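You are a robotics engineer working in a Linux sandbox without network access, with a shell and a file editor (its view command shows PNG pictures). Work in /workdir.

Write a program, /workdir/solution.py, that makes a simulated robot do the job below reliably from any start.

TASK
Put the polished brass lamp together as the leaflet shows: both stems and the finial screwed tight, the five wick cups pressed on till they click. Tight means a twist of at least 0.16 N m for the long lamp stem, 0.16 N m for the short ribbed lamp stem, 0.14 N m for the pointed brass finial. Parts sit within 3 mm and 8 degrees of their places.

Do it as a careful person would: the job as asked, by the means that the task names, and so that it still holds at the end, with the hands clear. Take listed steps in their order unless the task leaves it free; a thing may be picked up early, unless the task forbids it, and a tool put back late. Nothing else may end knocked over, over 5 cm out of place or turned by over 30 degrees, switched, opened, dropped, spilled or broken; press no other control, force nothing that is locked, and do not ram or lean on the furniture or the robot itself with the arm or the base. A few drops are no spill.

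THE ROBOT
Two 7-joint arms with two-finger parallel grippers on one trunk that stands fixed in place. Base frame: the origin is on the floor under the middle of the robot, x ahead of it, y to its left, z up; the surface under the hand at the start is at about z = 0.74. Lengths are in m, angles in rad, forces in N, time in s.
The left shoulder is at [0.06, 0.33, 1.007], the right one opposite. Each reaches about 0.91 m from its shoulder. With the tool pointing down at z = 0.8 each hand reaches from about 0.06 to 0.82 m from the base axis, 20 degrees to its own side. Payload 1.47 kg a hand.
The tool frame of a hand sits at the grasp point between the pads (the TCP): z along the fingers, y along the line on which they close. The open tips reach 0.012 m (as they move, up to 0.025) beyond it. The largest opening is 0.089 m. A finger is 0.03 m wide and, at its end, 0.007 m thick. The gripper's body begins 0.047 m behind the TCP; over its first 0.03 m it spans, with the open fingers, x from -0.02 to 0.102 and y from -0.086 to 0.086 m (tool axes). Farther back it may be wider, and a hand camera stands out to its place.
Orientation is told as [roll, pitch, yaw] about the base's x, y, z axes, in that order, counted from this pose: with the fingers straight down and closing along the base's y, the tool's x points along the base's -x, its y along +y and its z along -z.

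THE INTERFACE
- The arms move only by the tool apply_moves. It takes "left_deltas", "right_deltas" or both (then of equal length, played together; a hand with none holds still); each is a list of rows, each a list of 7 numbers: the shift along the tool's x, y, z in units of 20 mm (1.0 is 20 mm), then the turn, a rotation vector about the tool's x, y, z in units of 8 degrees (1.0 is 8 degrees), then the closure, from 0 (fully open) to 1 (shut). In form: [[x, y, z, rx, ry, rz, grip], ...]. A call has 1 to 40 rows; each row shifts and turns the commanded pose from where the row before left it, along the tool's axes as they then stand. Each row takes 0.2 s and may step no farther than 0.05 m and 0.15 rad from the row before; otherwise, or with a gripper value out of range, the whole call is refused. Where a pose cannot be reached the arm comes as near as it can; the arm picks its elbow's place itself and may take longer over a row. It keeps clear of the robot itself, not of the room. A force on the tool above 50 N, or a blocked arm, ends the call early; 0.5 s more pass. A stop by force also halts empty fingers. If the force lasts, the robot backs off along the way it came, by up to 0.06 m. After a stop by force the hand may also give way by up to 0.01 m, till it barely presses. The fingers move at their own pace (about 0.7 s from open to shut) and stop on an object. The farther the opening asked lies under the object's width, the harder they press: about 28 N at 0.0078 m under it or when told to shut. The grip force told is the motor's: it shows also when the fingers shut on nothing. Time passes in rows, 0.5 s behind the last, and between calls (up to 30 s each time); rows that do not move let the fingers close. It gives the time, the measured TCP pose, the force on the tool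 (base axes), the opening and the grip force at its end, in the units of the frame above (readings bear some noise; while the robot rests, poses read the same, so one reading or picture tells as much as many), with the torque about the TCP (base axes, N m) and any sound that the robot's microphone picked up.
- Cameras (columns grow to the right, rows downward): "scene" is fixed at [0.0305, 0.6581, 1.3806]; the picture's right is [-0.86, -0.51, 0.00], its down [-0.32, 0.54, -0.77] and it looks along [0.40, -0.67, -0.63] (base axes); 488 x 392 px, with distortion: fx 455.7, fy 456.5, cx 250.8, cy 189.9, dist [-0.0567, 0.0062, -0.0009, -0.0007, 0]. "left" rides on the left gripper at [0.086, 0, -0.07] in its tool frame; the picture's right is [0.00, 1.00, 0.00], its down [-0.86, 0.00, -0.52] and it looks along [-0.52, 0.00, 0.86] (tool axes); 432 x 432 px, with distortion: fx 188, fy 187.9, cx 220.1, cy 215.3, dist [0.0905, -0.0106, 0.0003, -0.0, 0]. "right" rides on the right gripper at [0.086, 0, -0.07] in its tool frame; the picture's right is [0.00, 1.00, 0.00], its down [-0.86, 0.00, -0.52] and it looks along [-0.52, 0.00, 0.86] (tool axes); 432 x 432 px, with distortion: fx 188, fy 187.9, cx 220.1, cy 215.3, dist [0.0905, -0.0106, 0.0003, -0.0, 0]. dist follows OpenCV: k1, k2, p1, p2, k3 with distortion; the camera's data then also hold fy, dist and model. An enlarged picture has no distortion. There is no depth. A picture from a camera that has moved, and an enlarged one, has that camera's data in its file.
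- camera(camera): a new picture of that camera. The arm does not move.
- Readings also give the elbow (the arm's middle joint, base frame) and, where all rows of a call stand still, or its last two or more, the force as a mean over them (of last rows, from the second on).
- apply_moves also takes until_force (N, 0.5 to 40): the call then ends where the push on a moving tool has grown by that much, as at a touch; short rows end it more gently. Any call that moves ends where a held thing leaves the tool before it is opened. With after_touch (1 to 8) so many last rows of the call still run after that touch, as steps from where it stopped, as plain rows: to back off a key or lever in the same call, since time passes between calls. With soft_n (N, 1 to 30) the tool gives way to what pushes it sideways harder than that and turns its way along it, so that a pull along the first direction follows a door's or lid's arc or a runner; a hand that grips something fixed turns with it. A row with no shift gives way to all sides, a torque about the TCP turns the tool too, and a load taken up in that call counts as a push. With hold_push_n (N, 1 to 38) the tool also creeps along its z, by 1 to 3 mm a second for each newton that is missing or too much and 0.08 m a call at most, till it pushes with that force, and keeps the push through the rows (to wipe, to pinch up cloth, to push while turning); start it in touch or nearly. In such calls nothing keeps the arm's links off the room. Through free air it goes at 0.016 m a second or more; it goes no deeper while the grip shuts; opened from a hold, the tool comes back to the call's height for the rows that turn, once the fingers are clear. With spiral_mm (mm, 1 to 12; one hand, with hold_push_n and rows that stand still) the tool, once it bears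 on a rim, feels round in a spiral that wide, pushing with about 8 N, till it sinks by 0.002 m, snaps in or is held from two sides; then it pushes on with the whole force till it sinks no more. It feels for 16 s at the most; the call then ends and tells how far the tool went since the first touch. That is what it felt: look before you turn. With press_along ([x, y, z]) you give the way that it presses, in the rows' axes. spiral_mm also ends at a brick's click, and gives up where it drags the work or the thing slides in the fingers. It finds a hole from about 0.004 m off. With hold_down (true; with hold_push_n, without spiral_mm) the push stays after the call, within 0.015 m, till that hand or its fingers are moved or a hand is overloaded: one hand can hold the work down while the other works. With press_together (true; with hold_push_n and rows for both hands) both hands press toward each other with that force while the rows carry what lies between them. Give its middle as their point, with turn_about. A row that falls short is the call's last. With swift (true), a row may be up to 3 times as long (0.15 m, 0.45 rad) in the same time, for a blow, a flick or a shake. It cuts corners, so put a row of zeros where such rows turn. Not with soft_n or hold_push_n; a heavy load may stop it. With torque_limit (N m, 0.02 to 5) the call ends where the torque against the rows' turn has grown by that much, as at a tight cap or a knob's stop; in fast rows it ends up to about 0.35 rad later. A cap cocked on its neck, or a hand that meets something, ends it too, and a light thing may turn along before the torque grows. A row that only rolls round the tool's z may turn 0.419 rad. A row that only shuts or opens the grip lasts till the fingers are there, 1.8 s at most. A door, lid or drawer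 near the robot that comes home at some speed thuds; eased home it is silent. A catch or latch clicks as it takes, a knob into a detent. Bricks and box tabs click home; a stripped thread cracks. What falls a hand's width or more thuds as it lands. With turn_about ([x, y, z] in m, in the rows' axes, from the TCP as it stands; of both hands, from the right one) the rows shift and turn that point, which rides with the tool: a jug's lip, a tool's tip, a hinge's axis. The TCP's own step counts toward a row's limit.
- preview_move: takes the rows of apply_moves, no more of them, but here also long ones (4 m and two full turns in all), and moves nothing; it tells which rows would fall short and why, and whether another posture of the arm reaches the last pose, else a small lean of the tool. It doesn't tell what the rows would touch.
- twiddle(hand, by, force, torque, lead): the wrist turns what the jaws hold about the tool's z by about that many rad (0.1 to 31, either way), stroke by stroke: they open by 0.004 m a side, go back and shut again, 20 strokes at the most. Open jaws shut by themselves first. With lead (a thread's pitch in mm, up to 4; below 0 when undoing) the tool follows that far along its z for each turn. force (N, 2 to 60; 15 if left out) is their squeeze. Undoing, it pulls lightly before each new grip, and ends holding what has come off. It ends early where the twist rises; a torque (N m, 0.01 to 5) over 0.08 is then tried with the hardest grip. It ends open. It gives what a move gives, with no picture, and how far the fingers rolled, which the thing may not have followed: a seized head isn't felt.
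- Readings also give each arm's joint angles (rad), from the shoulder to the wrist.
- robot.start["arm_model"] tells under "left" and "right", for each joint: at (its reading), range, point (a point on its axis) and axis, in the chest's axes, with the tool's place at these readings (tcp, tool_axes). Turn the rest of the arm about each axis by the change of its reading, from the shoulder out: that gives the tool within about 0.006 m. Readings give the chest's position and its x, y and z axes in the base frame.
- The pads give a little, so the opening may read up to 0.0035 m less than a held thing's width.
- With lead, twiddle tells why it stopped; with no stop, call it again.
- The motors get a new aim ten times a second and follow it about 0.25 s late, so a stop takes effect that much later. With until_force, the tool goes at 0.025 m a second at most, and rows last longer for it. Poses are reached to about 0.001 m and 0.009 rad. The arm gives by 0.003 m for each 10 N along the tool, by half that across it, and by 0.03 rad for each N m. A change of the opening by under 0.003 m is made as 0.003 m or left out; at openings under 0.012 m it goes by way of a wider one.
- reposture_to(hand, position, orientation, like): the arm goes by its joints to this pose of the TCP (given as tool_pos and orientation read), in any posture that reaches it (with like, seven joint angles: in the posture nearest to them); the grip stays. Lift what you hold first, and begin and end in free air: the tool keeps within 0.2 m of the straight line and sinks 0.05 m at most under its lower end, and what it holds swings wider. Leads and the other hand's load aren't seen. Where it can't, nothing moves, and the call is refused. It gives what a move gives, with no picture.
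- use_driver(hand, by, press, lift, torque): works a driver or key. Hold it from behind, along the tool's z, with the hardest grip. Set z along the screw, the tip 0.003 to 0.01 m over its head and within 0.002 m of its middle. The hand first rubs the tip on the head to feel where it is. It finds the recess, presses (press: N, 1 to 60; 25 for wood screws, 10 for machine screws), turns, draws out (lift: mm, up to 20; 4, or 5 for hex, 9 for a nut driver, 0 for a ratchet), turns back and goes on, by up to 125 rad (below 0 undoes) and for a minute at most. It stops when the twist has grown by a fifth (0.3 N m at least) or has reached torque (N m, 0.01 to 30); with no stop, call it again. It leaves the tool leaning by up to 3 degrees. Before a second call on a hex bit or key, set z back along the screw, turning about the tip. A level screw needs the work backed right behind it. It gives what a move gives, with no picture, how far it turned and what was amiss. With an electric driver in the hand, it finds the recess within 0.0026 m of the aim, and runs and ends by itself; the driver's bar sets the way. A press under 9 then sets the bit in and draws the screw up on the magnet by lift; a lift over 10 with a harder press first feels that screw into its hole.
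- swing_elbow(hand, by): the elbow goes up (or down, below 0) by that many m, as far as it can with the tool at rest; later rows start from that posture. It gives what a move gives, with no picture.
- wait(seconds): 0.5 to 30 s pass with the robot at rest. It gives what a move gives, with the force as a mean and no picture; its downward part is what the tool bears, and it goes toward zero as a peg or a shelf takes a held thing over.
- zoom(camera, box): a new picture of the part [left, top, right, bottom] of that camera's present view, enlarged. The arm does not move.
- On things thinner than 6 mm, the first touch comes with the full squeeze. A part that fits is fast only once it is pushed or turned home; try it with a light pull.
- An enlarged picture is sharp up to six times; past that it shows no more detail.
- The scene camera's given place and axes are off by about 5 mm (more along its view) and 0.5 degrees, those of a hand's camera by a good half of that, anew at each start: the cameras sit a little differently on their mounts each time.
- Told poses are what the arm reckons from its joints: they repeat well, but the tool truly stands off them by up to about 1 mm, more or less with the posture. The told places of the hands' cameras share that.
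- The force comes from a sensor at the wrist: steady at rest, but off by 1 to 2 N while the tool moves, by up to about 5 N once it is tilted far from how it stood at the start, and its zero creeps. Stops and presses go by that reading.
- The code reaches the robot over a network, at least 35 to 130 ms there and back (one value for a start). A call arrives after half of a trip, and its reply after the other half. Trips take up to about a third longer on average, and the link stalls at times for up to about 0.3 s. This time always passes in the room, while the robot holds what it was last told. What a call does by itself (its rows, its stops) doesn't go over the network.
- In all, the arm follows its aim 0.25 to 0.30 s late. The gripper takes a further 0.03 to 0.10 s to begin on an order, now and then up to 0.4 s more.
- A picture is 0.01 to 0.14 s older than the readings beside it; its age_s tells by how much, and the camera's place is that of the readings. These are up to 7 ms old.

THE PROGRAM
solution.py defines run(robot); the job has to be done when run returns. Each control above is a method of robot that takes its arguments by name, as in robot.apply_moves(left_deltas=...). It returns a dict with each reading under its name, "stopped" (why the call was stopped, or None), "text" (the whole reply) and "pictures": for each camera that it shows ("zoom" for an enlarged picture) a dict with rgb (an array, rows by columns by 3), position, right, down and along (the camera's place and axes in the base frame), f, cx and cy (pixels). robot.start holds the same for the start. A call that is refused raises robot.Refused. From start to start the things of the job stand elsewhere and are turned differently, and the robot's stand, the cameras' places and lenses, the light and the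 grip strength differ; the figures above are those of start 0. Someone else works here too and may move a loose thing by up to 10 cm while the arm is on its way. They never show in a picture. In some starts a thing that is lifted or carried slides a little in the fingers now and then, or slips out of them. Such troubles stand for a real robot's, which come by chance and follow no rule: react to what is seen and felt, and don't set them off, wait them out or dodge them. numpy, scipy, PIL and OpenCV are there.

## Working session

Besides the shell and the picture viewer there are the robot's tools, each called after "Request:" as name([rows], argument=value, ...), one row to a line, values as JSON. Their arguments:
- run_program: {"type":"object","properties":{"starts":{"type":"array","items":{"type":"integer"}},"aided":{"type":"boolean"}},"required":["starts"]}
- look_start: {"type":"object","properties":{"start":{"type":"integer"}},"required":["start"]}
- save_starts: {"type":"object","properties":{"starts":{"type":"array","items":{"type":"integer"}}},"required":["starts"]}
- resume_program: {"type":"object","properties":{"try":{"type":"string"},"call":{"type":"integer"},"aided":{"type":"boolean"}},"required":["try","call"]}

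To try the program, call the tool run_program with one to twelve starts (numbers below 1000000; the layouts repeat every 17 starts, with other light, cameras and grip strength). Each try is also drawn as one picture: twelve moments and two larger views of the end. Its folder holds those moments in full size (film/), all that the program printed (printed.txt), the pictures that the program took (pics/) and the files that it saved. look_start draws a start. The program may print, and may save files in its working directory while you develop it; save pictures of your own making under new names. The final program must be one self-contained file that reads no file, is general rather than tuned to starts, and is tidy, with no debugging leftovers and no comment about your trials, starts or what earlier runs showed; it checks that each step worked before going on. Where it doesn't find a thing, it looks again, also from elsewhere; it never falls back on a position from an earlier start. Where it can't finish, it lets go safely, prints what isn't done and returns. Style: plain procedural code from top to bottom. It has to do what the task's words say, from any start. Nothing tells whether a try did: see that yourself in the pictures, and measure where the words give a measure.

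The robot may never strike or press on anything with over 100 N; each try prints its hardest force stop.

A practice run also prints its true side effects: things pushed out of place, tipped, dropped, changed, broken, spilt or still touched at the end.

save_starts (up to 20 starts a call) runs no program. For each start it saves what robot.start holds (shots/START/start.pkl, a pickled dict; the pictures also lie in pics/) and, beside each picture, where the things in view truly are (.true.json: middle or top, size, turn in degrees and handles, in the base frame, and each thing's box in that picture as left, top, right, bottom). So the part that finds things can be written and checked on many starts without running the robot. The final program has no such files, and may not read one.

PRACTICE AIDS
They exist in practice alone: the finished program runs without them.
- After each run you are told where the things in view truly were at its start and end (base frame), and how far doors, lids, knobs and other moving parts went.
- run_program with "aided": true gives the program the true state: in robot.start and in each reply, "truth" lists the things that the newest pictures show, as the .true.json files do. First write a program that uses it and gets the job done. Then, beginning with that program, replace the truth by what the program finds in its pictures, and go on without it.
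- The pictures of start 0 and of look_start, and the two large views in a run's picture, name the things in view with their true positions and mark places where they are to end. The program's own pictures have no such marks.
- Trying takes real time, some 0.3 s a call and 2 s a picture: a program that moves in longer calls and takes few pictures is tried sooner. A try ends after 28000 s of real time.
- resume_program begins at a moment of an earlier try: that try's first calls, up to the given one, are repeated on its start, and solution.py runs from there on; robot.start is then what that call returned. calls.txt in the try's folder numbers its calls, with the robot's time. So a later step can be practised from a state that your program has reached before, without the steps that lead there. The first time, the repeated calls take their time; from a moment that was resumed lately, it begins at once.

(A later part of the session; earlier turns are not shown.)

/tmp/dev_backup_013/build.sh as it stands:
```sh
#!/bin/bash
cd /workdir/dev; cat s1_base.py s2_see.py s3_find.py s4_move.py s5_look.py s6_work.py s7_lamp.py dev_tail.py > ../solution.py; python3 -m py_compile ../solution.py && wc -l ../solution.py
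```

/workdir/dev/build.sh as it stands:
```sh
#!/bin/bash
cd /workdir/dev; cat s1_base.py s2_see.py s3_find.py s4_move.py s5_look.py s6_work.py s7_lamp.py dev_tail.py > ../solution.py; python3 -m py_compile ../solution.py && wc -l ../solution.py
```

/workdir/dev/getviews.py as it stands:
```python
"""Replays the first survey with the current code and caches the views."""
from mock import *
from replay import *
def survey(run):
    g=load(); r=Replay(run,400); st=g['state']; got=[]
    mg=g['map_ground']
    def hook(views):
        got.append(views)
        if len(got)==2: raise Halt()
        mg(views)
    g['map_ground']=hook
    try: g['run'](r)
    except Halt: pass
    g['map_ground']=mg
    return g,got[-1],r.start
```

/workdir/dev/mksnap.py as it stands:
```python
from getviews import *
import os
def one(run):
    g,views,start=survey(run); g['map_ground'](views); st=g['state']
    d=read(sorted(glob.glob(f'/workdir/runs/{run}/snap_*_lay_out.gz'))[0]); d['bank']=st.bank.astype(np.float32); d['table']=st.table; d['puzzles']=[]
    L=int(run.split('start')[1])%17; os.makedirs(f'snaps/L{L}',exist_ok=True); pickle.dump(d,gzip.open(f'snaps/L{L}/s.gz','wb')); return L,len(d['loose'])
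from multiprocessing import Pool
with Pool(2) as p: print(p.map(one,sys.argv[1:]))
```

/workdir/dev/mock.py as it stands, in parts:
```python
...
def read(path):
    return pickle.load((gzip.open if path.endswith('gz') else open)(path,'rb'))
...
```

```bash
cd /workdir/dev; python3 mksnap.py 015_start31 015_start32 015_start33 015_start38 015_start39 015_start40; time python3 mock.py snaps/L*/s.* | cut -c1-420
```

```text
[(14, 13), (15, 13), (16, 13), (4, 13), (5, 13), (6, 13)]
L0 cpu 56 robot 613: ~l r:short(t1.6 s1.03 f1 d10 r-0.0) >[ 0.36 -0.17] l:long(t1.6 s1.16 f1 d12 r0.0) ~r >[0.6  0.16] r:cup ~l >[ 0.26 -0.08] r:cup(t1.1 s0.88 f1 d12 r0.0) >[ 0.48 -0.36] ~r r:finial(t1.6 s1.14 f1 d8 r-0.0) >[ 0.36 -0.27] l:dish r:bead ~r l:long r:ring l:bead r:short r:cup ~r r:cup l:cup ~l r:cup l:cup(t0.0 s0.25 f1 d12 r0.0) >[ 0.29 -0.12] r:cup r:bowl r:finial
L1 cpu 36 robot 545: l:long(t1.6 s1.29 f1 d12 r0.0) >[0.38 0.24] ~l r:cup >[ 0.36 -0.12] r:bowl >[ 0.48 -0.15] r:finial(t1.6 s0.97 f1 d8 r0.0) >[ 0.26 -0.08] r:cup(t1.2 s1.19 f1 d12 r-0.0) >[0.62 0.12] r:short(t1.5 s0.95 f1 d10 r0.0) >[ 0.29 -0.15] ~r l:dish l:bead l:long l:ring l:bead ~l r:short r:cup ~r l:cup r:cup r:cup r:cup r:bowl r:finial
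L10 cpu 28 robot 525: ~l l:cup >[ 0.38 -0.1 ] l:long(t1.5 s1.20 f1 d12 r0.0) >[0.48 0.26] r:short(t1.5 s0.93 f1 d12 r0.0) ~l >[ 0.5  -0.12] r:finial(t1.6 s1.13 f1 d8 r0.0) >[ 0.34 -0.17] ~r r:cup(t0.0 s0.10 f1 d12 r-0.0) >[ 0.46 -0.32] l:dish l:bead l:long l:ring r:bead r:short r:cup r:cup ~r r:cup l:cup r:cup r:bowl r:finial
L11 cpu 36 robot 618: l:long(t1.6 s1.24 f1 d12 r0.0) >[0.38 0.24] ~l r:cup >[ 0.29 -0.1 ] r:short(t1.6 s1.03 f1 d10 r0.0) >[ 0.48 -0.17] r:cup >[ 0.41 -0.12] l:ring(t0.0 s0.20 f1 d0 r-0.0) >[0.34 0.48] l:cup(t0.0 s0.10 f1 d12 r0.0) >[0.6  0.16] ~l r:finial(t1.6 s1.12 f1 d5 r-0.2) >[ 0.48 -0.32] l:dish ~r l:bead l:long l:ring l:bead r:short r:cup r:cup ~r l:cup ~l r:cup ~r l:cup ~l r:bowl r:finial
L12 cpu 36 robot 575: ~l r:cup >[ 0.41 -0.22] l:long(t1.6 s1.00 f1 d12 r0.0) >[0.46 0.14] ~l r:short(t1.6 s1.03 f1 d10 r0.0) >[0.65 0.07] ~r r:cup(t0.0 s0.10 f1 d12 r-0.0) >[ 0.38 -0.34] r:finial(t1.6 s1.60 f-1 d12 r-0.0) >[ 0.6  -0.49]LYING r:finial(t1.6 s1.00 f1 d8 r-0.0) >[ 0.55 -0.34] l:dish ~r l:bead l:long ~l l:ring l:bead ~l l:short r:cup r:cup ~r r:cup r:cup r:cup r:bowl r:finial
L14 cpu 25 robot 523: ~l l:long(t1.6 s0.99 f1 d12 r0.0) >[0.31 0.14] r:cup >[ 0.53 -0.12] r:short(t1.6 s1.18 f1 d4 r0.0) >[ 0.31 -0.03] r:finial(t1.5 s1.14 f1 d8 r0.0) >[ 0.36 -0.36] l:dish r:bead l:long ~l l:ring l:bead r:short r:cup r:cup r:cup r:cup ~r l:cup ~l r:bowl r:finial
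L15 cpu 36 robot 575: l:long(t1.4 s1.07 f1 d10 r0.2) >[0.6  0.19] ~l r:cup >[ 0.43 -0.12] r:short(t1.6 s1.19 f1 d7 r-0.2) >[ 0.34 -0.12] r:finial(t1.6 s1.13 f1 d8 r0.0) >[ 0.38 -0.2 ] ~r l:ring(t0.0 s0.20 f1 d0 r0.0) >[0.34 0.48] l:dish l:bead l:long ~l l:ring r:bead r:short ~r l:cup r:cup l:cup ~l r:cup ~r l:cup(t0.0 s0.10 f1 d12 r0.0) >[ 0.31 -0.12] ~l r:cup r:bowl r:finial
L16 cpu 32 robot 519: ~l r:cup >[ 0.38 -0.15] l:long(t1.6 s0.99 f1 d12 r-0.0) >[0.31 0.09] ~l r:short(t1.6 s1.10 f1 d10 r0.0) >[ 0.53 -0.29] r:finial(t1.6 s0.98 f1 d8 r0.0) >[ 0.34 -0.22] ~r r:cup(t0.0 s0.10 f1 d12 r0.0) >[ 0.36 -0.41] l:dish l:bead l:long ~l l:ring r:bead ~r r:short r:cup r:cup r:cup r:cup r:cup r:bowl r:finial
L2 cpu 41 robot 491: ~r r:long(t1.6 s1.24 f1 d12 r0.0) >[0.31 0.12] ~r r:short(t1.6 s1.19 f1 d10 r0.0) >[ 0.48 -0.22] r:finial(t1.5 s1.10 f1 d8 r-0.0) >[ 0.43 -0.29] r:cup(t1.1 s0.59 f1 d8 r-0.2) >[ 0.36 -0.29] ~r l:dish r:bead l:long ~l l:ring l:bead r:short r:cup r:cup r:cup l:cup ~l r:cup r:bowl r:finial
L3 cpu 33 robot 531: ~l l:long(t1.6 s1.15 f1 d10 r-0.0) >[0.62 0.12] r:cup ~l >[ 0.46 -0.22] r:short(t1.6 s1.03 f1 d10 r-0.0) >[ 0.55 -0.22] r:finial(t1.6 s0.98 f1 d7 r-0.0) >[ 0.38 -0.2 ] ~r r:cup(t0.0 s0.10 f1 d12 r0.0) >[ 0.38 -0.29] l:dish l:bead l:long ~l l:ring r:bead r:short r:cup ~r r:cup ~r r:cup r:cup r:cup r:bowl r:finial
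L4 cpu 41 robot 566: ~l l:long(t1.6 s1.34 f1 d7 r0.2) >[0.67 0.12] r:short(t1.6 s1.19 f1 d10 r0.0) ~l >[ 0.41 -0.12] ~r r:cup >[ 0.6  -0.22] r:bead(t0.0 s0.25 f1 d5 r0.0) >[ 0.67 -0.2 ] r:finial(t1.6 s1.13 f1 d8 r0.0) >[ 0.41 -0.22] r:cup(t0.0 s0.10 f1 d12 r0.0) >[ 0.53 -0.41] l:dish r:bead l:long l:ring r:bead r:short r:cup l:cup ~r ~l r:cup r:cup r:cup r:bowl r:finial
L5 cpu 30 robot 558: l:long(t1.6 s1.07 f1 d12 r0.0) >[0.65 0.09] r:finial(t1.6 s1.13 f1 d8 r-0.0) ~l >[ 0.46 -0.17] r:short(t1.6 s2.22 f1 d5 r-0.0) >[ 0.54 -0.23]LYING r:short(t1.6 s1.00 f1 d10 r-0.0) >[ 0.55 -0.22] r:cup(t1.2 s0.64 f1 d10 r0.0) >[ 0.38 -0.29] ~r l:dish r:bead l:long l:ring ~l l:bead r:short r:cup ~r l:cup ~l r:cup l:cup r:cup r:bowl ~r r:finial
L6 cpu 40 robot 591: l:short(t1.6 s1.19 f1 d10 r0.0) >[ 0.5  -0.12] l:cup >[ 0.31 -0.05] ~l l:long(t1.6 s0.98 f1 d10 r-0.0) >[0.6  0.26] ~l r:finial(t2.0 s2.04 f-1 d10 r-0.0) >[ 0.49 -0.29]LYING r:ring(t0.0 s0.20 f1 d0 r-0.0) >[ 0.38 -0.36] r:cup(t1.1 s0.66 f1 d10 r0.0) >[ 0.43 -0.17] r:finial(t1.6 s1.16 f1 d8 r-0.0) >[ 0.5 -0.2] l:dish ~r l:bead l:long r:ring r:bead r:short r:cup ~r r:cup r:cup r:cup r:cup r:bowl r:
L7 cpu 44 robot 537: ~l r:long(t1.4 s1.29 f1 d12 r-0.0) >[0.62 0.12] ~r r:cup >[0.38 0.07] ~r r:short(t1.6 s1.19 f1 d10 r-0.0) >[ 0.41 -0.24] r:finial(t1.6 s1.13 f1 d12 r-0.2) >[ 0.48 -0.41] r:cup(t1.2 s0.96 f1 d12 r-0.0) >[ 0.58 -0.34] l:dish ~r l:bead l:long l:ring r:bead r:short l:cup ~l r:cup ~r r:cup r:cup r:cup ~r r:bowl r:finial
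L8 cpu 30 robot 582: ~l l:long(t1.6 s1.34 f1 d10 r-0.0) >[0.26 0.12] ~l l:cup >[0.62 0.07] r:short(t1.6 s1.19 f1 d12 r0.0) >[ 0.46 -0.22] ~r r:cup(t1.2 s1.08 f1 d10 r0.0) >[ 0.38 -0.27] l:finial(t1.6 s0.98 f1 d8 r0.0) >[0.6  0.16] l:dish r:bead ~r l:long ~l r:ring l:bead r:short ~r l:cup r:cup r:cup ~r r:cup r:cup r:bowl ~r l:finial
L9 cpu 26 robot 512: r:short(t1.6 s1.19 f1 d10 r0.0) >[ 0.34 -0.17] ~r l:long(t1.6 s1.16 f1 d12 r0.0) >[0.58 0.12] ~l r:finial(t1.6 s0.97 f1 d8 r0.0) >[ 0.48 -0.17] l:dish l:bead l:long ~l l:ring(t0.0 s0.20 f1 d0 r-0.0) >[0.43 0.26] l:ring l:bead r:short ~l r:cup l:cup r:cup r:cup r:cup r:bowl r:finial
real	4m49.939s
user	9m30.257s
sys	0m0.889s
```

```bash
cd /workdir/dev; ./build.sh; python3 -m pyflakes ../solution.py 2>/dev/null | head; python3 -c "import ast;ast.parse(open('/workdir/solution.py').read())"
```

```text
2035 ../solution.py
```

Request:
run_program(starts=[47,55,56,57,62,85,52,53,54,58], aided=true)

```text
start 47: the program ran to its end; ended at 2167 s after 1639 calls; force stops 0; side effects: none; picture: runs/016_start47/film.png
truly, at the start (base frame, m): wide drip dish middle [0.565, 0.126, 0.759], turned -177.0 degrees; brass bead middle [0.364, 0.014, 0.762], turned 46.0 degrees; five-armed lamp ring middle [0.299, 0.143, 0.764], turned 110.0 degrees; brass bead middle [0.533, -0.189, 0.762], turned -41.0 degrees; five-lipped oil bowl middle [0.529, -0.347, 0.763], turned 175.0 degrees; long lamp stem middle [0.333, -0.099, 0.766], turned 2.0 degrees; short ribbed lamp stem middle [0.238, -0.112, 0.766], turned -52.0 degrees; small wick cup middle [0.284, -0.023, 0.765], turned 180.0 degrees; small wick cup middle [0.3, -0.163, 0.765], turned -65.0 degrees; small wick cup middle [0.379, -0.448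, 0.753], turned -176.0 degrees; small wick cup middle [0.264, -0.435, 0.753], turned -66.0 degrees; small wick cup middle [0.357, -0.39, 0.765], turned 178.0 degrees; pointed brass finial middle [0.347, -0.27, 0.766], turned 28.0 degrees; brass lamp foot middle [0.429, -0.09, 0.799], turned 90.0 degrees; red felt board middle [0.389, -0.09, 0.746], turned -90.0 degrees; brass lamp leaflet middle [0.72, -0.378, 0.873], turned -90.0 degrees
truly, at the end (base frame, m): wide drip dish middle [0.319, -0.112, 0.808], turned 93.0 degrees; brass bead middle [0.319, -0.112, 0.828], turned -43.0 degrees; five-armed lamp ring middle [0.314, -0.113, 0.92], turned 86.0 degrees; brass bead middle [0.319, -0.113, 0.942], turned -32.0 degrees; five-lipped oil bowl middle [0.529, -0.347, 0.763], turned 175.0 degrees; long lamp stem middle [0.319, -0.113, 0.899], turned -83.0 degrees; short ribbed lamp stem middle [0.319, -0.113, 0.99], turned -58.0 degrees; small wick cup middle [0.336, 0.085, 0.767], turned -164.0 degrees; small wick cup middle [0.305, -0.059, 0.939], turned -173.0 degrees; small wick cup middle [0.379, -0.448, 0.753], turned -176.0 degrees; small wick cup middle [0.288, -0.507, 0.753], turned -88.0 degrees; small wick cup middle [0.357, -0.39, 0.765], turned 178.0 degrees; pointed brass finial middle [0.359, -0.267, 0.78], turned 149.0 degrees
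Trying again: the finial slipped out of the fingers
Trying again: the long slipped out of the fingers
Trying again: the cup slipped out of the fingers
Trying again: the cup did not go on
Trying again: the cup did not go on
Trying again: the cup did not go on
Trying again: the cup did not go on
Trying again: the cup did not go on
Trying again: the cup did not go on
Trying again: the cup slipped out of the fingers
Not finished: the cup slipped out of the fingers. Still to be put on: cup, cup, cup, cup, cup, bowl, finial

start 55: the program ran to its end; ended at 1393 s after 1089 calls; force stops 0; side effects: none; picture: runs/016_start55/film.png
truly, at the start (base frame, m): wide drip dish middle [0.668, 0.249, 0.762], turned -155.0 degrees; brass bead middle [0.481, -0.036, 0.762], turned -6.0 degrees; five-armed lamp ring middle [0.449, 0.193, 0.764], turned 110.0 degrees; brass bead middle [0.717, -0.148, 0.75], turned 1.0 degrees; five-lipped oil bowl middle [0.642, -0.359, 0.763], turned -87.0 degrees; long lamp stem middle [0.694, -0.067, 0.766], turned 135.0 degrees; short ribbed lamp stem middle [0.472, -0.109, 0.766], turned -2.0 degrees; small wick cup middle [0.426, 0.06, 0.765], turned 77.0 degrees; small wick cup middle [0.423, -0.037, 0.765], turned -52.0 degrees; small wick cup middle [0.512, -0.252, 0.765], turned -121.0 degrees; small wick cup middle [0.517, -0.386, 0.753], turned 10.0 degrees; small wick cup middle [0.485, -0.325, 0.765], turned 41.0 degrees; pointed brass finial middle [0.417, -0.211, 0.766], turned 59.0 degrees; brass lamp foot middle [0.579, -0.04, 0.799], turned 90.0 degrees; red felt board middle [0.539, -0.04, 0.746], turned -90.0 degrees
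truly, at the end (base frame, m): wide drip dish middle [0.577, -0.041, 0.808], turned -159.0 degrees; brass bead middle [0.578, -0.041, 0.828], turned -10.0 degrees; five-armed lamp ring middle [0.572, -0.041, 0.92], turned 87.0 degrees; brass bead middle [0.577, -0.041, 0.942], turned -3.0 degrees; five-lipped oil bowl middle [0.577, -0.041, 1.008], turned -129.0 degrees; long lamp stem middle [0.578, -0.041, 0.899], turned -49.0 degrees; short ribbed lamp stem middle [0.578, -0.041, 0.99], turned -10.0 degrees; small wick cup middle [0.625, -0.011, 0.938], turned 111.0 degrees; small wick cup middle [0.522, -0.038, 0.938], turned -23.0 degrees; small wick cup middle [0.621, -0.077, 0.938], turned -161.0 degrees; small wick cup middle [0.564, 0.013, 0.938], turned -134.0 degrees; small wick cup middle [0.557, -0.094, 0.938], turned -46.0 degrees; pointed brass finial middle [0.578, -0.041, 1.047], turned 109.0 degrees
The lamp is put together.

start 56: the program ran to its end; ended at 1753 s after 1388 calls; force stops 0; side effects: none; picture: runs/016_start56/film.png
truly, at the start (base frame, m): wide drip dish middle [0.586, 0.247, 0.762], turned -13.0 degrees; brass bead middle [0.355, 0.128, 0.762], turned 165.0 degrees; five-armed lamp ring middle [0.349, 0.243, 0.764], turned 110.0 degrees; brass bead middle [0.338, -0.031, 0.762], turned 9.0 degrees; five-lipped oil bowl middle [0.492, -0.332, 0.759], turned 127.0 degrees; long lamp stem middle [0.475, 0.143, 0.767], turned 21.0 degrees; short ribbed lamp stem middle [0.638, -0.08, 0.754], turned -28.0 degrees; small wick cup middle [0.291, 0.045, 0.765], turned 17.0 degrees; small wick cup middle [0.331, -0.096, 0.765], turned -117.0 degrees; small wick cup middle [0.364, -0.334, 0.755],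 turned -135.0 degrees; small wick cup middle [0.31, -0.154, 0.765], turned 165.0 degrees; small wick cup middle [0.3, -0.225, 0.765], turned 88.0 degrees; pointed brass finial middle [0.42, -0.15, 0.765], turned 36.0 degrees; brass lamp foot middle [0.479, 0.01, 0.799], turned 90.0 degrees; red felt board middle [0.439, 0.01, 0.746], turned -90.0 degrees; brass lamp leaflet middle [0.77, -0.259, 0.873], turned -87.0 degrees
truly, at the end (base frame, m): wide drip dish middle [0.45, 0.021, 0.808], turned -57.0 degrees; brass bead middle [0.449, 0.021, 0.942], turned 152.0 degrees; five-armed lamp ring middle [0.446, 0.025, 0.92], turned 49.0 degrees; brass bead middle [0.449, 0.021, 0.828], turned -39.0 degrees; five-lipped oil bowl middle [0.449, 0.021, 1.008], turned 125.0 degrees; long lamp stem middle [0.449, 0.021, 0.899], turned -110.0 degrees; short ribbed lamp stem middle [0.449, 0.021, 0.99], turned -91.0 degrees; small wick cup middle [0.462, -0.033, 0.938], turned -63.0 degrees; small wick cup middle [0.505, 0.016, 0.938], turned -147.0 degrees; small wick cup middle [0.402, -0.007, 0.938], turned -128.0 degrees; small wick cup middle [0.472, 0.073, 0.938], turned -102.0 degrees; small wick cup middle [0.408, 0.058, 0.938], turned -123.0 degrees; pointed brass finial middle [0.449, 0.021, 1.047], turned -155.0 degrees
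Trying again: the ring slipped out of the fingers
Trying again: the cup is not where it was
Trying again: the cup is not where it was
Trying again: the cup is not where it was
Trying again: the cup is not where it was
Trying again: the fingers missed the cup
The lamp is put together.

start 57: the program ran to its end; ended at 1657 s after 1440 calls; force stops 0; side effects: none; picture: runs/016_start57/film.png
truly, at the start (base frame, m): wide drip dish middle [0.49, 0.343, 0.762], turned -143.0 degrees; brass bead middle [0.327, 0.149, 0.762], turned -12.0 degrees; five-armed lamp ring middle [0.287, 0.349, 0.764], turned 168.0 degrees; brass bead middle [0.25, -0.02, 0.762], turned -124.0 degrees; five-lipped oil bowl middle [0.404, -0.059, 0.763], turned 71.0 degrees; long lamp stem middle [0.619, 0.237, 0.755], turned -162.0 degrees; short ribbed lamp stem middle [0.323, 0.06, 0.766], turned -74.0 degrees; small wick cup middle [0.238, 0.168, 0.765], turned -101.0 degrees; small wick cup middle [0.511, -0.025, 0.765], turned 32.0 degrees; small wick cup middle [0.306, -0.15, 0.765], turned 120.0 degrees; small wick cup middle [0.315, -0.251, 0.753], turned 2.0 degrees; small wick cup middle [0.428, -0.236, 0.755], turned -159.0 degrees; pointed brass finial middle [0.568, -0.079, 0.753], turned -32.0 degrees; brass lamp foot middle [0.429, 0.11, 0.799], turned 90.0 degrees; red felt board middle [0.389, 0.11, 0.746], turned -90.0 degrees
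truly, at the end (base frame, m): wide drip dish middle [0.43, 0.111, 0.808], turned -146.0 degrees; brass bead middle [0.43, 0.111, 0.942], turned 4.0 degrees; five-armed lamp ring middle [0.428, 0.107, 0.92], turned 160.0 degrees; brass bead middle [0.43, 0.112, 0.828], turned -124.0 degrees; five-lipped oil bowl middle [0.43, 0.113, 1.008], turned 88.0 degrees; long lamp stem middle [0.43, 0.112, 0.899], turned 80.0 degrees; short ribbed lamp stem middle [0.43, 0.112, 0.99], turned -61.0 degrees; small wick cup middle [0.474, 0.077, 0.938], turned -139.0 degrees; small wick cup middle [0.477, 0.143, 0.938], turned 54.0 degrees; small wick cup middle [0.374, 0.114, 0.938], turned 104.0 degrees; small wick cup middle [0.411, 0.059, 0.938], turned 145.0 degrees; pointed brass finial middle [0.43, 0.112, 1.047], turned -97.0 degrees
Trying again: the bead slipped out of the fingers
Trying again: the bead slipped out of the fingers
Trying again: the bead slipped out of the fingers
Trying again: the cup is not where it was
Trying again: the cup is not where it was
Trying again: the cup is not where it was
Trying again: the cup slipped out of the fingers
The lamp is put together.

start 62: the program ran to its end; ended at 1407 s after 1091 calls; force stops 0; side effects: none; picture: runs/016_start62/film.png
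truly, at the start (base frame, m): wide drip dish middle [0.539, 0.304, 0.762], turned -61.0 degrees; brass bead middle [0.287, 0.182, 0.762], turned -18.0 degrees; five-armed lamp ring middle [0.305, 0.345, 0.764], turned -65.0 degrees; brass bead middle [0.27, 0.091, 0.762], turned -33.0 degrees; five-lipped oil bowl middle [0.346, -0.207, 0.763], turned -2.0 degrees; long lamp stem middle [0.406, 0.165, 0.767], turned 180.0 degrees; short ribbed lamp stem middle [0.518, -0.057, 0.766], turned -73.0 degrees; small wick cup middle [0.264, -0.008, 0.765], turned 31.0 degrees; small wick cup middle [0.323, -0.016, 0.765], turned 2.0 degrees; small wick cup middle [0.313, -0.287, 0.753], turned -28.0 degrees; small wick cup middle [0.25, -0.208, 0.765], turned 16.0 degrees; small wick cup middle [0.439, -0.094, 0.765], turned 88.0 degrees; pointed brass finial middle [0.462, -0.317, 0.754], turned 91.0 degrees; brass lamp foot middle [0.429, 0.06, 0.799], turned 90.0 degrees; red felt board middle [0.389, 0.06, 0.746], turned -90.0 degrees; brass lamp leaflet middle [0.665, -0.147, 0.873], turned -90.0 degrees
truly, at the end (base frame, m): wide drip dish middle [0.43, 0.063, 0.808], turned -73.0 degrees; brass bead middle [0.43, 0.064, 0.942], turned -20.0 degrees; five-armed lamp ring middle [0.434, 0.06, 0.92], turned -134.0 degrees; brass bead middle [0.429, 0.065, 0.828], turned -48.0 degrees; five-lipped oil bowl middle [0.43, 0.065, 1.008], turned 9.0 degrees; long lamp stem middle [0.43, 0.064, 0.899], turned -7.0 degrees; short ribbed lamp stem middle [0.43, 0.064, 0.99], turned 107.0 degrees; small wick cup middle [0.47, 0.025, 0.938], turned -8.0 degrees; small wick cup middle [0.42, 0.119, 0.938], turned 103.0 degrees; small wick cup middle [0.405, 0.013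, 0.938], turned -144.0 degrees; small wick cup middle [0.374, 0.071, 0.938], turned -169.0 degrees; small wick cup middle [0.479, 0.09, 0.938], turned 104.0 degrees; pointed brass finial middle [0.43, 0.064, 1.047], turned -108.0 degrees
The lamp is put together.

start 85: the program ran to its end; ended at 1454 s after 1084 calls; force stops 0; side effects: none; picture: runs/016_start85/film.png
truly, at the start (base frame, m): wide drip dish middle [0.513, 0.258, 0.762], turned -38.0 degrees; brass bead middle [0.327, 0.107, 0.762], turned 6.0 degrees; five-armed lamp ring middle [0.299, 0.243, 0.764], turned 110.0 degrees; brass bead middle [0.368, -0.093, 0.762], turned -164.0 degrees; five-lipped oil bowl middle [0.513, -0.204, 0.763], turned 94.0 degrees; long lamp stem middle [0.423, 0.115, 0.766], turned -80.0 degrees; short ribbed lamp stem middle [0.44, -0.091, 0.766], turned -21.0 degrees; small wick cup middle [0.235, -0.302, 0.765], turned -6.0 degrees; small wick cup middle [0.492, -0.12, 0.765], turned 150.0 degrees; small wick cup middle [0.266, -0.193, 0.765], turned -99.0 degrees; small wick cup middle [0.477, -0.333, 0.755], turned -129.0 degrees; small wick cup middle [0.429, -0.185, 0.765], turned 26.0 degrees; pointed brass finial middle [0.326, -0.382, 0.754], turned 32.0 degrees; brass lamp leaflet middle [0.722, -0.152, 0.873], turned -92.0 degrees; brass lamp foot middle [0.429, 0.01, 0.799], turned 90.0 degrees; red felt board middle [0.389, 0.01, 0.746], turned -90.0 degrees
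truly, at the end (base frame, m): wide drip dish middle [0.432, 0.037, 0.808], turned -59.0 degrees; brass bead middle [0.43, 0.036, 0.942], turned -4.0 degrees; five-armed lamp ring middle [0.426, 0.039, 0.92], turned 65.0 degrees; brass bead middle [0.431, 0.037, 0.828], turned 175.0 degrees; five-lipped oil bowl middle [0.431, 0.037, 1.008], turned 62.0 degrees; long lamp stem middle [0.431, 0.037, 0.899], turned -77.0 degrees; short ribbed lamp stem middle [0.431, 0.037, 0.99], turned 71.0 degrees; small wick cup middle [0.38, 0.061, 0.938], turned -163.0 degrees; small wick cup middle [0.457, -0.012, 0.938], turned 93.0 degrees; small wick cup middle [0.437, 0.092, 0.938], turned -7.0 degrees; small wick cup middle [0.392, -0.004, 0.938], turned 141.0 degrees; small wick cup middle [0.485, 0.047, 0.938], turned 62.0 degrees; pointed brass finial middle [0.431, 0.037, 1.047], turned 163.0 degrees
The lamp is put together.

start 52: the program ran to its end; ended at 1430 s after 1166 calls; force stops 0; side effects: none; picture: runs/016_start52/film.png
truly, at the start (base frame, m): wide drip dish middle [0.544, 0.234, 0.762], turned 5.0 degrees; brass bead middle [0.289, 0.157, 0.762], turned 6.0 degrees; five-armed lamp ring middle [0.334, 0.36, 0.764], turned 75.0 degrees; brass bead middle [0.236, 0.106, 0.762], turned -5.0 degrees; five-lipped oil bowl middle [0.485, -0.092, 0.763], turned -172.0 degrees; long lamp stem middle [0.391, 0.164, 0.769], turned 116.0 degrees; short ribbed lamp stem middle [0.244, -0.195, 0.766], turned 44.0 degrees; small wick cup middle [0.323, -0.047, 0.765], turned 66.0 degrees; small wick cup middle [0.215, 0.166, 0.755], turned 90.0 degrees; small wick cup middle [0.346, -0.302, 0.753], turned -81.0 degrees; small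 wick cup middle [0.433, -0.294, 0.753], turned 169.0 degrees; small wick cup middle [0.328, -0.227, 0.765], turned 162.0 degrees; pointed brass finial middle [0.262, -0.089, 0.765], turned -18.0 degrees; brass lamp foot middle [0.429, 0.06, 0.799], turned 90.0 degrees; red felt board middle [0.389, 0.06, 0.746], turned -90.0 degrees; brass lamp leaflet middle [0.726, -0.203, 0.873], turned -98.0 degrees
truly, at the end (base frame, m): wide drip dish middle [0.43, 0.072, 0.808], turned 2.0 degrees; brass bead middle [0.429, 0.073, 0.828], turned 4.0 degrees; five-armed lamp ring middle [0.423, 0.074, 0.92], turned 84.0 degrees; five-lipped oil bowl middle [0.429, 0.073, 1.008], turned 157.0 degrees; long lamp stem middle [0.429, 0.073, 0.899], turned -82.0 degrees; small wick cup middle [0.477, 0.101, 0.938], turned 101.0 degrees; small wick cup middle [0.373, 0.079, 0.938], turned 69.0 degrees; small wick cup middle [0.406, 0.022, 0.938], turned 47.0 degrees; pointed brass finial middle [0.429, 0.073, 1.047], turned 57.0 degrees
Trying again: the fingers missed the long
Trying again: no place was found for the cup
The lamp is put together.

start 53: the program ran to its end; ended at 1349 s after 1137 calls; force stops 0; side effects: none; picture: runs/016_start53/film.png
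truly, at the start (base frame, m): wide drip dish middle [0.593, 0.198, 0.762], turned -138.0 degrees; brass bead middle [0.337, 0.031, 0.762], turned 166.0 degrees; five-armed lamp ring middle [0.416, 0.171, 0.764], turned 85.0 degrees; brass bead middle [0.577, -0.156, 0.762], turned -21.0 degrees; five-lipped oil bowl middle [0.578, -0.263, 0.763], turned -106.0 degrees; long lamp stem middle [0.345, -0.043, 0.767], turned 7.0 degrees; short ribbed lamp stem middle [0.397, -0.147, 0.766], turned 173.0 degrees; small wick cup middle [0.289, -0.271, 0.765], turned 169.0 degrees; small wick cup middle [0.306, -0.172, 0.765], turned 135.0 degrees; small wick cup middle [0.388, -0.214, 0.765], turned -86.0 degrees; small wick cup middle [0.416, -0.403, 0.753], turned 148.0 degrees; small wick cup middle [0.352, -0.385, 0.755], turned -152.0 degrees; pointed brass finial middle [0.482, -0.389, 0.754], turned -162.0 degrees; brass lamp foot middle [0.479, -0.04, 0.799], turned 90.0 degrees; red felt board middle [0.439, -0.04, 0.746], turned -90.0 degrees
truly, at the end (base frame, m): wide drip dish middle [0.49, -0.04, 0.808], turned -157.0 degrees; brass bead middle [0.491, -0.039, 0.942], turned 153.0 degrees; five-armed lamp ring middle [0.486, -0.037, 0.92], turned 64.0 degrees; brass bead middle [0.491, -0.039, 0.828], turned -42.0 degrees; five-lipped oil bowl middle [0.491, -0.04, 1.008], turned -82.0 degrees; long lamp stem middle [0.491, -0.039, 0.899], turned 93.0 degrees; short ribbed lamp stem middle [0.491, -0.039, 0.99], turned -175.0 degrees; small wick cup middle [0.517, -0.089, 0.938], turned 135.0 degrees; small wick cup middle [0.499, 0.016, 0.938], turned -179.0 degrees; small wick cup middle [0.546, -0.03, 0.938], turned -76.0 degrees; small wick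 cup middle [0.452, -0.079, 0.938], turned 11.0 degrees; small wick cup middle [0.441, -0.014, 0.938], turned -78.0 degrees; pointed brass finial middle [0.491, -0.039, 1.047], turned 70.0 degrees
Trying again: the fingers missed the long
Trying again: the cup slipped out of the fingers
The lamp is put together.

start 54: the program ran to its end; ended at 1363 s after 1100 calls; force stops 0; side effects: none; picture: runs/016_start54/film.png
truly, at the start (base frame, m): wide drip dish middle [0.564, 0.243, 0.762], turned -114.0 degrees; brass bead middle [0.588, 0.022, 0.762], turned 123.0 degrees; five-armed lamp ring middle [0.373, 0.157, 0.764], turned -84.0 degrees; brass bead middle [0.298, -0.01, 0.762], turned -9.0 degrees; five-lipped oil bowl middle [0.502, -0.368, 0.763], turned 57.0 degrees; long lamp stem middle [0.563, 0.089, 0.767], turned -108.0 degrees; short ribbed lamp stem middle [0.584, -0.179, 0.766], turned -46.0 degrees; small wick cup middle [0.286, -0.136, 0.765], turned 98.0 degrees; small wick cup middle [0.34, -0.118, 0.765], turned 105.0 degrees; small wick cup middle [0.307, -0.225, 0.765], turned 3.0 degrees; small wick cup middle [0.305, -0.34, 0.765], turned 154.0 degrees; small wick cup middle [0.392, -0.409, 0.753], turned -73.0 degrees; pointed brass finial middle [0.363, -0.198, 0.765], turned -99.0 degrees; brass lamp foot middle [0.479, -0.04, 0.799], turned 90.0 degrees; red felt board middle [0.439, -0.04, 0.746], turned -90.0 degrees; brass lamp leaflet middle [0.777, -0.236, 0.873], turned -92.0 degrees
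truly, at the end (base frame, m): wide drip dish middle [0.483, -0.039, 0.808], turned -117.0 degrees; brass bead middle [0.483, -0.038, 0.828], turned 121.0 degrees; five-armed lamp ring middle [0.486, -0.034, 0.92], turned -45.0 degrees; brass bead middle [0.482, -0.038, 0.942], turned -1.0 degrees; five-lipped oil bowl middle [0.482, -0.037, 1.008], turned 98.0 degrees; long lamp stem middle [0.483, -0.038, 0.899], turned -55.0 degrees; short ribbed lamp stem middle [0.483, -0.038, 0.99], turned -87.0 degrees; small wick cup middle [0.522, 0.001, 0.938], turned 166.0 degrees; small wick cup middle [0.532, -0.064, 0.938], turned 101.0 degrees; small wick cup middle [0.457, 0.012, 0.938], turned 83.0 degrees; small wick cup middle [0.427, -0.047, 0.938], turned -125.0 degrees; small wick cup middle [0.473, -0.093, 0.938], turned 3.0 degrees; pointed brass finial middle [0.483, -0.038, 1.047], turned 108.0 degrees
Trying again: the fingers missed the cup
Trying again: the cup is not where it was
The lamp is put together.

start 58: the program ran to its end; ended at 1570 s after 1359 calls; force stops 0; side effects: none; picture: runs/016_start58/film.png
truly, at the start (base frame, m): wide drip dish middle [0.611, 0.251, 0.762], turned -50.0 degrees; brass bead middle [0.502, 0.077, 0.762], turned -152.0 degrees; five-armed lamp ring middle [0.399, 0.193, 0.764], turned 110.0 degrees; brass bead middle [0.462, -0.164, 0.762], turned 67.0 degrees; five-lipped oil bowl middle [0.577, -0.206, 0.763], turned 7.0 degrees; long lamp stem middle [0.651, -0.035, 0.765], turned 52.0 degrees; short ribbed lamp stem middle [0.368, -0.029, 0.766], turned 21.0 degrees; small wick cup middle [0.394, -0.1, 0.765], turned 90.0 degrees; small wick cup middle [0.335, -0.108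, 0.765], turned -74.0 degrees; small wick cup middle [0.482, -0.295, 0.765], turned 8.0 degrees; small wick cup middle [0.571, -0.394, 0.755], turned -18.0 degrees; small wick cup middle [0.356, -0.18, 0.765], turned -135.0 degrees; pointed brass finial middle [0.645, -0.296, 0.765], turned -165.0 degrees; brass lamp foot middle [0.529, -0.04, 0.799], turned 90.0 degrees; red felt board middle [0.489, -0.04, 0.746], turned -90.0 degrees
truly, at the end (base frame, m): wide drip dish middle [0.533, -0.031, 0.808], turned -59.0 degrees; brass bead middle [0.533, -0.03, 0.828], turned -162.0 degrees; five-armed lamp ring middle [0.527, -0.029, 0.92], turned 77.0 degrees; brass bead middle [0.532, -0.03, 0.942], turned 61.0 degrees; five-lipped oil bowl middle [0.533, -0.03, 1.008], turned 0.0 degrees; long lamp stem middle [0.533, -0.03, 0.899], turned 58.0 degrees; short ribbed lamp stem middle [0.533, -0.03, 0.99], turned 114.0 degrees; small wick cup middle [0.584, -0.008, 0.938], turned 112.0 degrees; small wick cup middle [0.478, -0.017, 0.938], turned 151.0 degrees; small wick cup middle [0.528, 0.026, 0.938], turned -7.0 degrees; small wick cup middle [0.503, -0.078, 0.938], turned -84.0 degrees; small wick cup middle [0.569, -0.072, 0.938], turned -176.0 degrees; pointed brass finial middle [0.533, -0.03, 1.047], turned -98.0 degrees
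Trying again: the short slipped out of the fingers
Trying again: the cup slipped out of the fingers
Trying again: the fingers missed the cup
Trying again: the cup is not where it was
The lamp is put together.
```

```bash
cd /workdir/dev; grep -n "PICK\|RETRY\|PUT\|lamp \[\|SOUND" ../runs/016_start47/dev.txt | cut -d: -f2- | cut -c1-150 | sed -n 1,110p
```

```text
158/171 PICK right long [0.333 -0.098 0.766] t 1.59 s 0.992 1 d 0.012 0.006
193/197 PICK right cup [0.3 -0.163 0.764] t 0
243/230 PICK right cup [0.284 -0.023 0.764] t 0
277/256 PICK right short [0.237 -0.112 0.765] t 1.63 s 1.63 1 d 0.012 0
348/316 PICK right short [0.624 -0.052 0.753] t 1.63 s 1.03 1 d 0.01 0.006
391/346 PICK right finial [0.347 -0.271 0.765] t 1.58 s 0.979 1 d 0.009 0.006
416/364 RETRY the finial slipped out of the fingers
427/384 PICK right finial [0.409 -0.186 0.764] t 1.59 s 1.15 1 d 0.009 0.006
478/415 PICK right cup [0.264 -0.435 0.752] t 0.001 s 0.4 1 d 0.012 0
514/444 PICK left dish [0.565 0.127 0.758] t 0.194
543/466 lamp [-0.3 -0.1] yaw 0.014 m 1 0.108 abs 0 ERR[-0.5 0.2 -0.8] t0/0
553/471 PUT dish True
557/474 PICK left bead [0.364 0.014 0.761] t 0
581/498 lamp [0.1 0.1] yaw 0.018 m 0.992 0.19 abs 0 ERR[-0.5 0.5 -0.7] t0/0
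589/503 PUT bead True
593/506 PICK left long [0.432 0.091 0.812] t 0
613/523 RETRY the long slipped out of the fingers
622/542 PICK left long [0.432 0.093 0.812] t 0
645/563 lamp [0.1 0.1] yaw 0.034 m 0.986 0.21 abs 0 ERR[-0.4 0.6 -0.7] t0/0
758/638 PUT long True
762/641 PICK left ring [0.303 0.146 0.763] t 0.002
787/664 lamp [-1 -0.2] yaw 0.019 m 0.993 0.214 abs 0 ERR[-0.8 0.6 -0.6] t0/0
794/666 PUT ring True
797/669 PICK right bead [0.533 -0.189 0.761] t 0
832/696 lamp [1.3 -0.1] yaw -0.005 m 0.973 0.536 abs 0 ERR[0.4 0.4 -0] t0/0
840/701 PUT bead True
843/704 PICK right short [0.625 -0.028 0.776] t 0
867/725 lamp [-1.2 -0.3] yaw -0.001 m 0.968 0.495 abs 0 ERR[-0.6 0.1 -0.4] t0/0
976/791 PUT short True
979/794 PICK right cup [0.456 -0.268 0.764] t 0
1003/814 lamp [-0.9 1.1] yaw -0.04 m 0.806 0.2 abs 0.018 ERR[-0.3 0.5 -0.5] t0/0
1060/846 RETRY the cup slipped out of the fingers
1070/865 lamp [-9.3 -4.1] yaw -0.127 m 0.909 0.556 abs 0.001 ERR[0.3 0.4 0.2] t0/0
1173/1003 PICK right cup [0.263 -0.005 0.764] t 0
1197/1026 lamp [-0.8 1] yaw 0.036 m 0.753 0.183 abs 0.028 ERR[-0.5 1.5 -0.7] t0/0
1222/1033 PUT cup False
1227/1039 lamp [-3 1] yaw 0.06 m 0.758 0.188 abs 0.026 ERR[-0.5 1.6 -0.5] t0/0
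1251/1046 PUT cup False
1256/1052 lamp [-4 2.1] yaw 0.023 m 0.753 0.192 abs 0.026 ERR[-0.5 1.6 -0.5] t0/0
1277/1055 PUT cup False
1282/1061 lamp [-2.3 1] yaw -0.1 m 0.759 0.184 abs 0.025 ERR[-0.6 0.5 -0.2] t0/0
1307/1068 PUT cup False
1310/1069 RETRY the cup did not go on
1312/1076 lamp [-0.6 0] yaw 0.015 m 0.96 0.252 abs 0 ERR[-0.3 0.6 -0.3] t0/0
1398/1193 PICK left cup [0.408 0.092 0.764] t 0
1423/1216 lamp [-0.2 1.1] yaw 0.025 m 0.797 0.147 abs 0.002 ERR[-0.6 1.7 -0.7] t0/0
1447/1223 PUT cup False
1452/1229 lamp [-4.1 -1.8] yaw -0.031 m 0.791 0.153 abs 0.003 ERR[-0.7 2 -0.7] t0/0
1477/1236 PUT cup False
1481/1242 lamp [-4.9 2.8] yaw -0.105 m 0.835 0.174 abs 0.002 ERR[-0.6 1.8 -0.7] t0/0
1506/1249 PUT cup False
1511/1255 lamp [-4.6 0.6] yaw 0.107 m 0.785 0.176 abs 0.002 ERR[-1.1 1.3 -0.5] t0/0
1535/1262 PUT cup False
1538/1263 RETRY the cup did not go on
1540/1270 lamp [-1.1 -3.7] yaw 0.109 m 0.959 0.213 abs 0.001 ERR[-0.2 0.5 -0.3] t0/0
1554/1283 PICK left cup [0.384 0.091 0.764] t 0
1573/1303 lamp [-0.8 1.2] yaw -0.036 m 0.864 0.162 abs 0.001 ERR[-1 1.9 -0.6] t0/0
1594/1306 PUT cup False
1599/1312 lamp [-0.9 0.7] yaw -0.104 m 0.859 0.174 abs 0.002 ERR[-0.9 1.6 -0.7] t0/0
1623/1319 PUT cup False
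1628/1325 lamp [-2.6 -1.1] yaw 0.104 m 0.829 0.182 abs 0.002 ERR[-0.5 1.4 -0.8] t0/0
1652/1332 PUT cup False
1657/1338 lamp [-5.3 -3.1] yaw -0.037 m 0.792 0.143 abs 0.001 ERR[-0.8 1.3 -0.7] t0/0
1678/1341 PUT cup False
1681/1342 RETRY the cup did not go on
1683/1349 lamp [-7.3 -5.9] yaw -0.119 m 0.963 0.274 abs 0.001 ERR[-0 1.2 -0.2] t0/0
1695/1361 PICK left cup [0.288 0.068 0.764] t 0
1716/1382 lamp [-0.4 1.1] yaw 0.029 m 0.812 0.188 abs 0.002 ERR[-0.5 2.5 -0.7] t0/0
1741/1389 PUT cup False
1745/1395 lamp [-9.7 -3.3] yaw -0.095 m 0.841 0.174 abs 0.002 ERR[-1.2 1.2 -0.7] t0/0
1770/1402 PUT cup False
1775/1408 lamp [-3.1 -1.9] yaw 0.054 m 0.818 0.182 abs 0.001 ERR[-0.3 1.3 -0.7] t0/0
1799/1415 PUT cup False
1804/1421 lamp [-5.3 -0.7] yaw 0.088 m 0.815 0.184 abs 0.001 ERR[-0.7 1.6 -0.6] t0/0
1828/1428 PUT cup False
1831/1429 RETRY the cup did not go on
1833/1436 lamp [-3.1 -3.9] yaw 0.019 m 0.949 0.252 abs 0.001 ERR[-0.7 0.5 -0.3] t0/0
1846/1449 PICK left cup [0.288 0.068 0.764] t 0
1867/1470 lamp [-0.5 0.5] yaw 0.038 m 0.8 0.15 abs 0.002 ERR[-1.2 1.3 -0.7] t0/0
1891/1477 PUT cup False
1896/1483 lamp [-6.4 -1.4] yaw 0.025 m 0.878 0.195 abs 0.001 ERR[-0.7 1.9 -0.7] t0/0
1920/1490 PUT cup False
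1925/1496 lamp [-5.7 -0.5] yaw 0.099 m 0.741 0.15 abs 0.005 ERR[-0.5 1.4 -0.6] t0/0
1950/1503 PUT cup False
1954/1509 lamp [-5.1 -1.8] yaw -0.081 m 0.916 0.147 abs 0.002 ERR[-0.5 1.7 -0.6] t0/0
1979/1516 PUT cup False
1982/1517 RETRY the cup did not go on
1984/1524 lamp [-3 -3.3] yaw -0.1 m 0.951 0.264 abs 0.001 ERR[-0.5 1.1 -0.2] t0/0
1997/1537 PICK left cup [0.336 0.068 0.764] t 0
2018/1559 lamp [-0.4 0.8] yaw 0.037 m 0.85 0.153 abs 0.002 ERR[-1 2 -0.7] t0/0
2042/1566 PUT cup False
2046/1571 lamp [-0.4 0.4] yaw 0.01 m 0.848 0.168 abs 0.003 ERR[-0.3 1.5 -0.6] t0/0
2071/1578 PUT cup False
2076/1584 lamp [-2.8 1.8] yaw 0.072 m 0.919 0.171 abs 0.002 ERR[-1.2 1.2 -0.7] t0/0
2100/1591 PUT cup False
2105/1597 lamp [-5.4 -1.7] yaw 0.012 m 0.835 0.159 abs 0.003 ERR[-0.6 1.6 -0.7] t0/0
2126/1600 PUT cup False
2129/1601 RETRY the cup did not go on
2131/1608 lamp [-4.1 0.8] yaw -0.125 m 0.959 0.28 abs 0.001 ERR[-0.5 1.2 -0.3] t0/0
2144/1621 PICK left cup [0.337 0.068 0.764] t 0
2159/1635 RETRY the cup slipped out of the fingers
```

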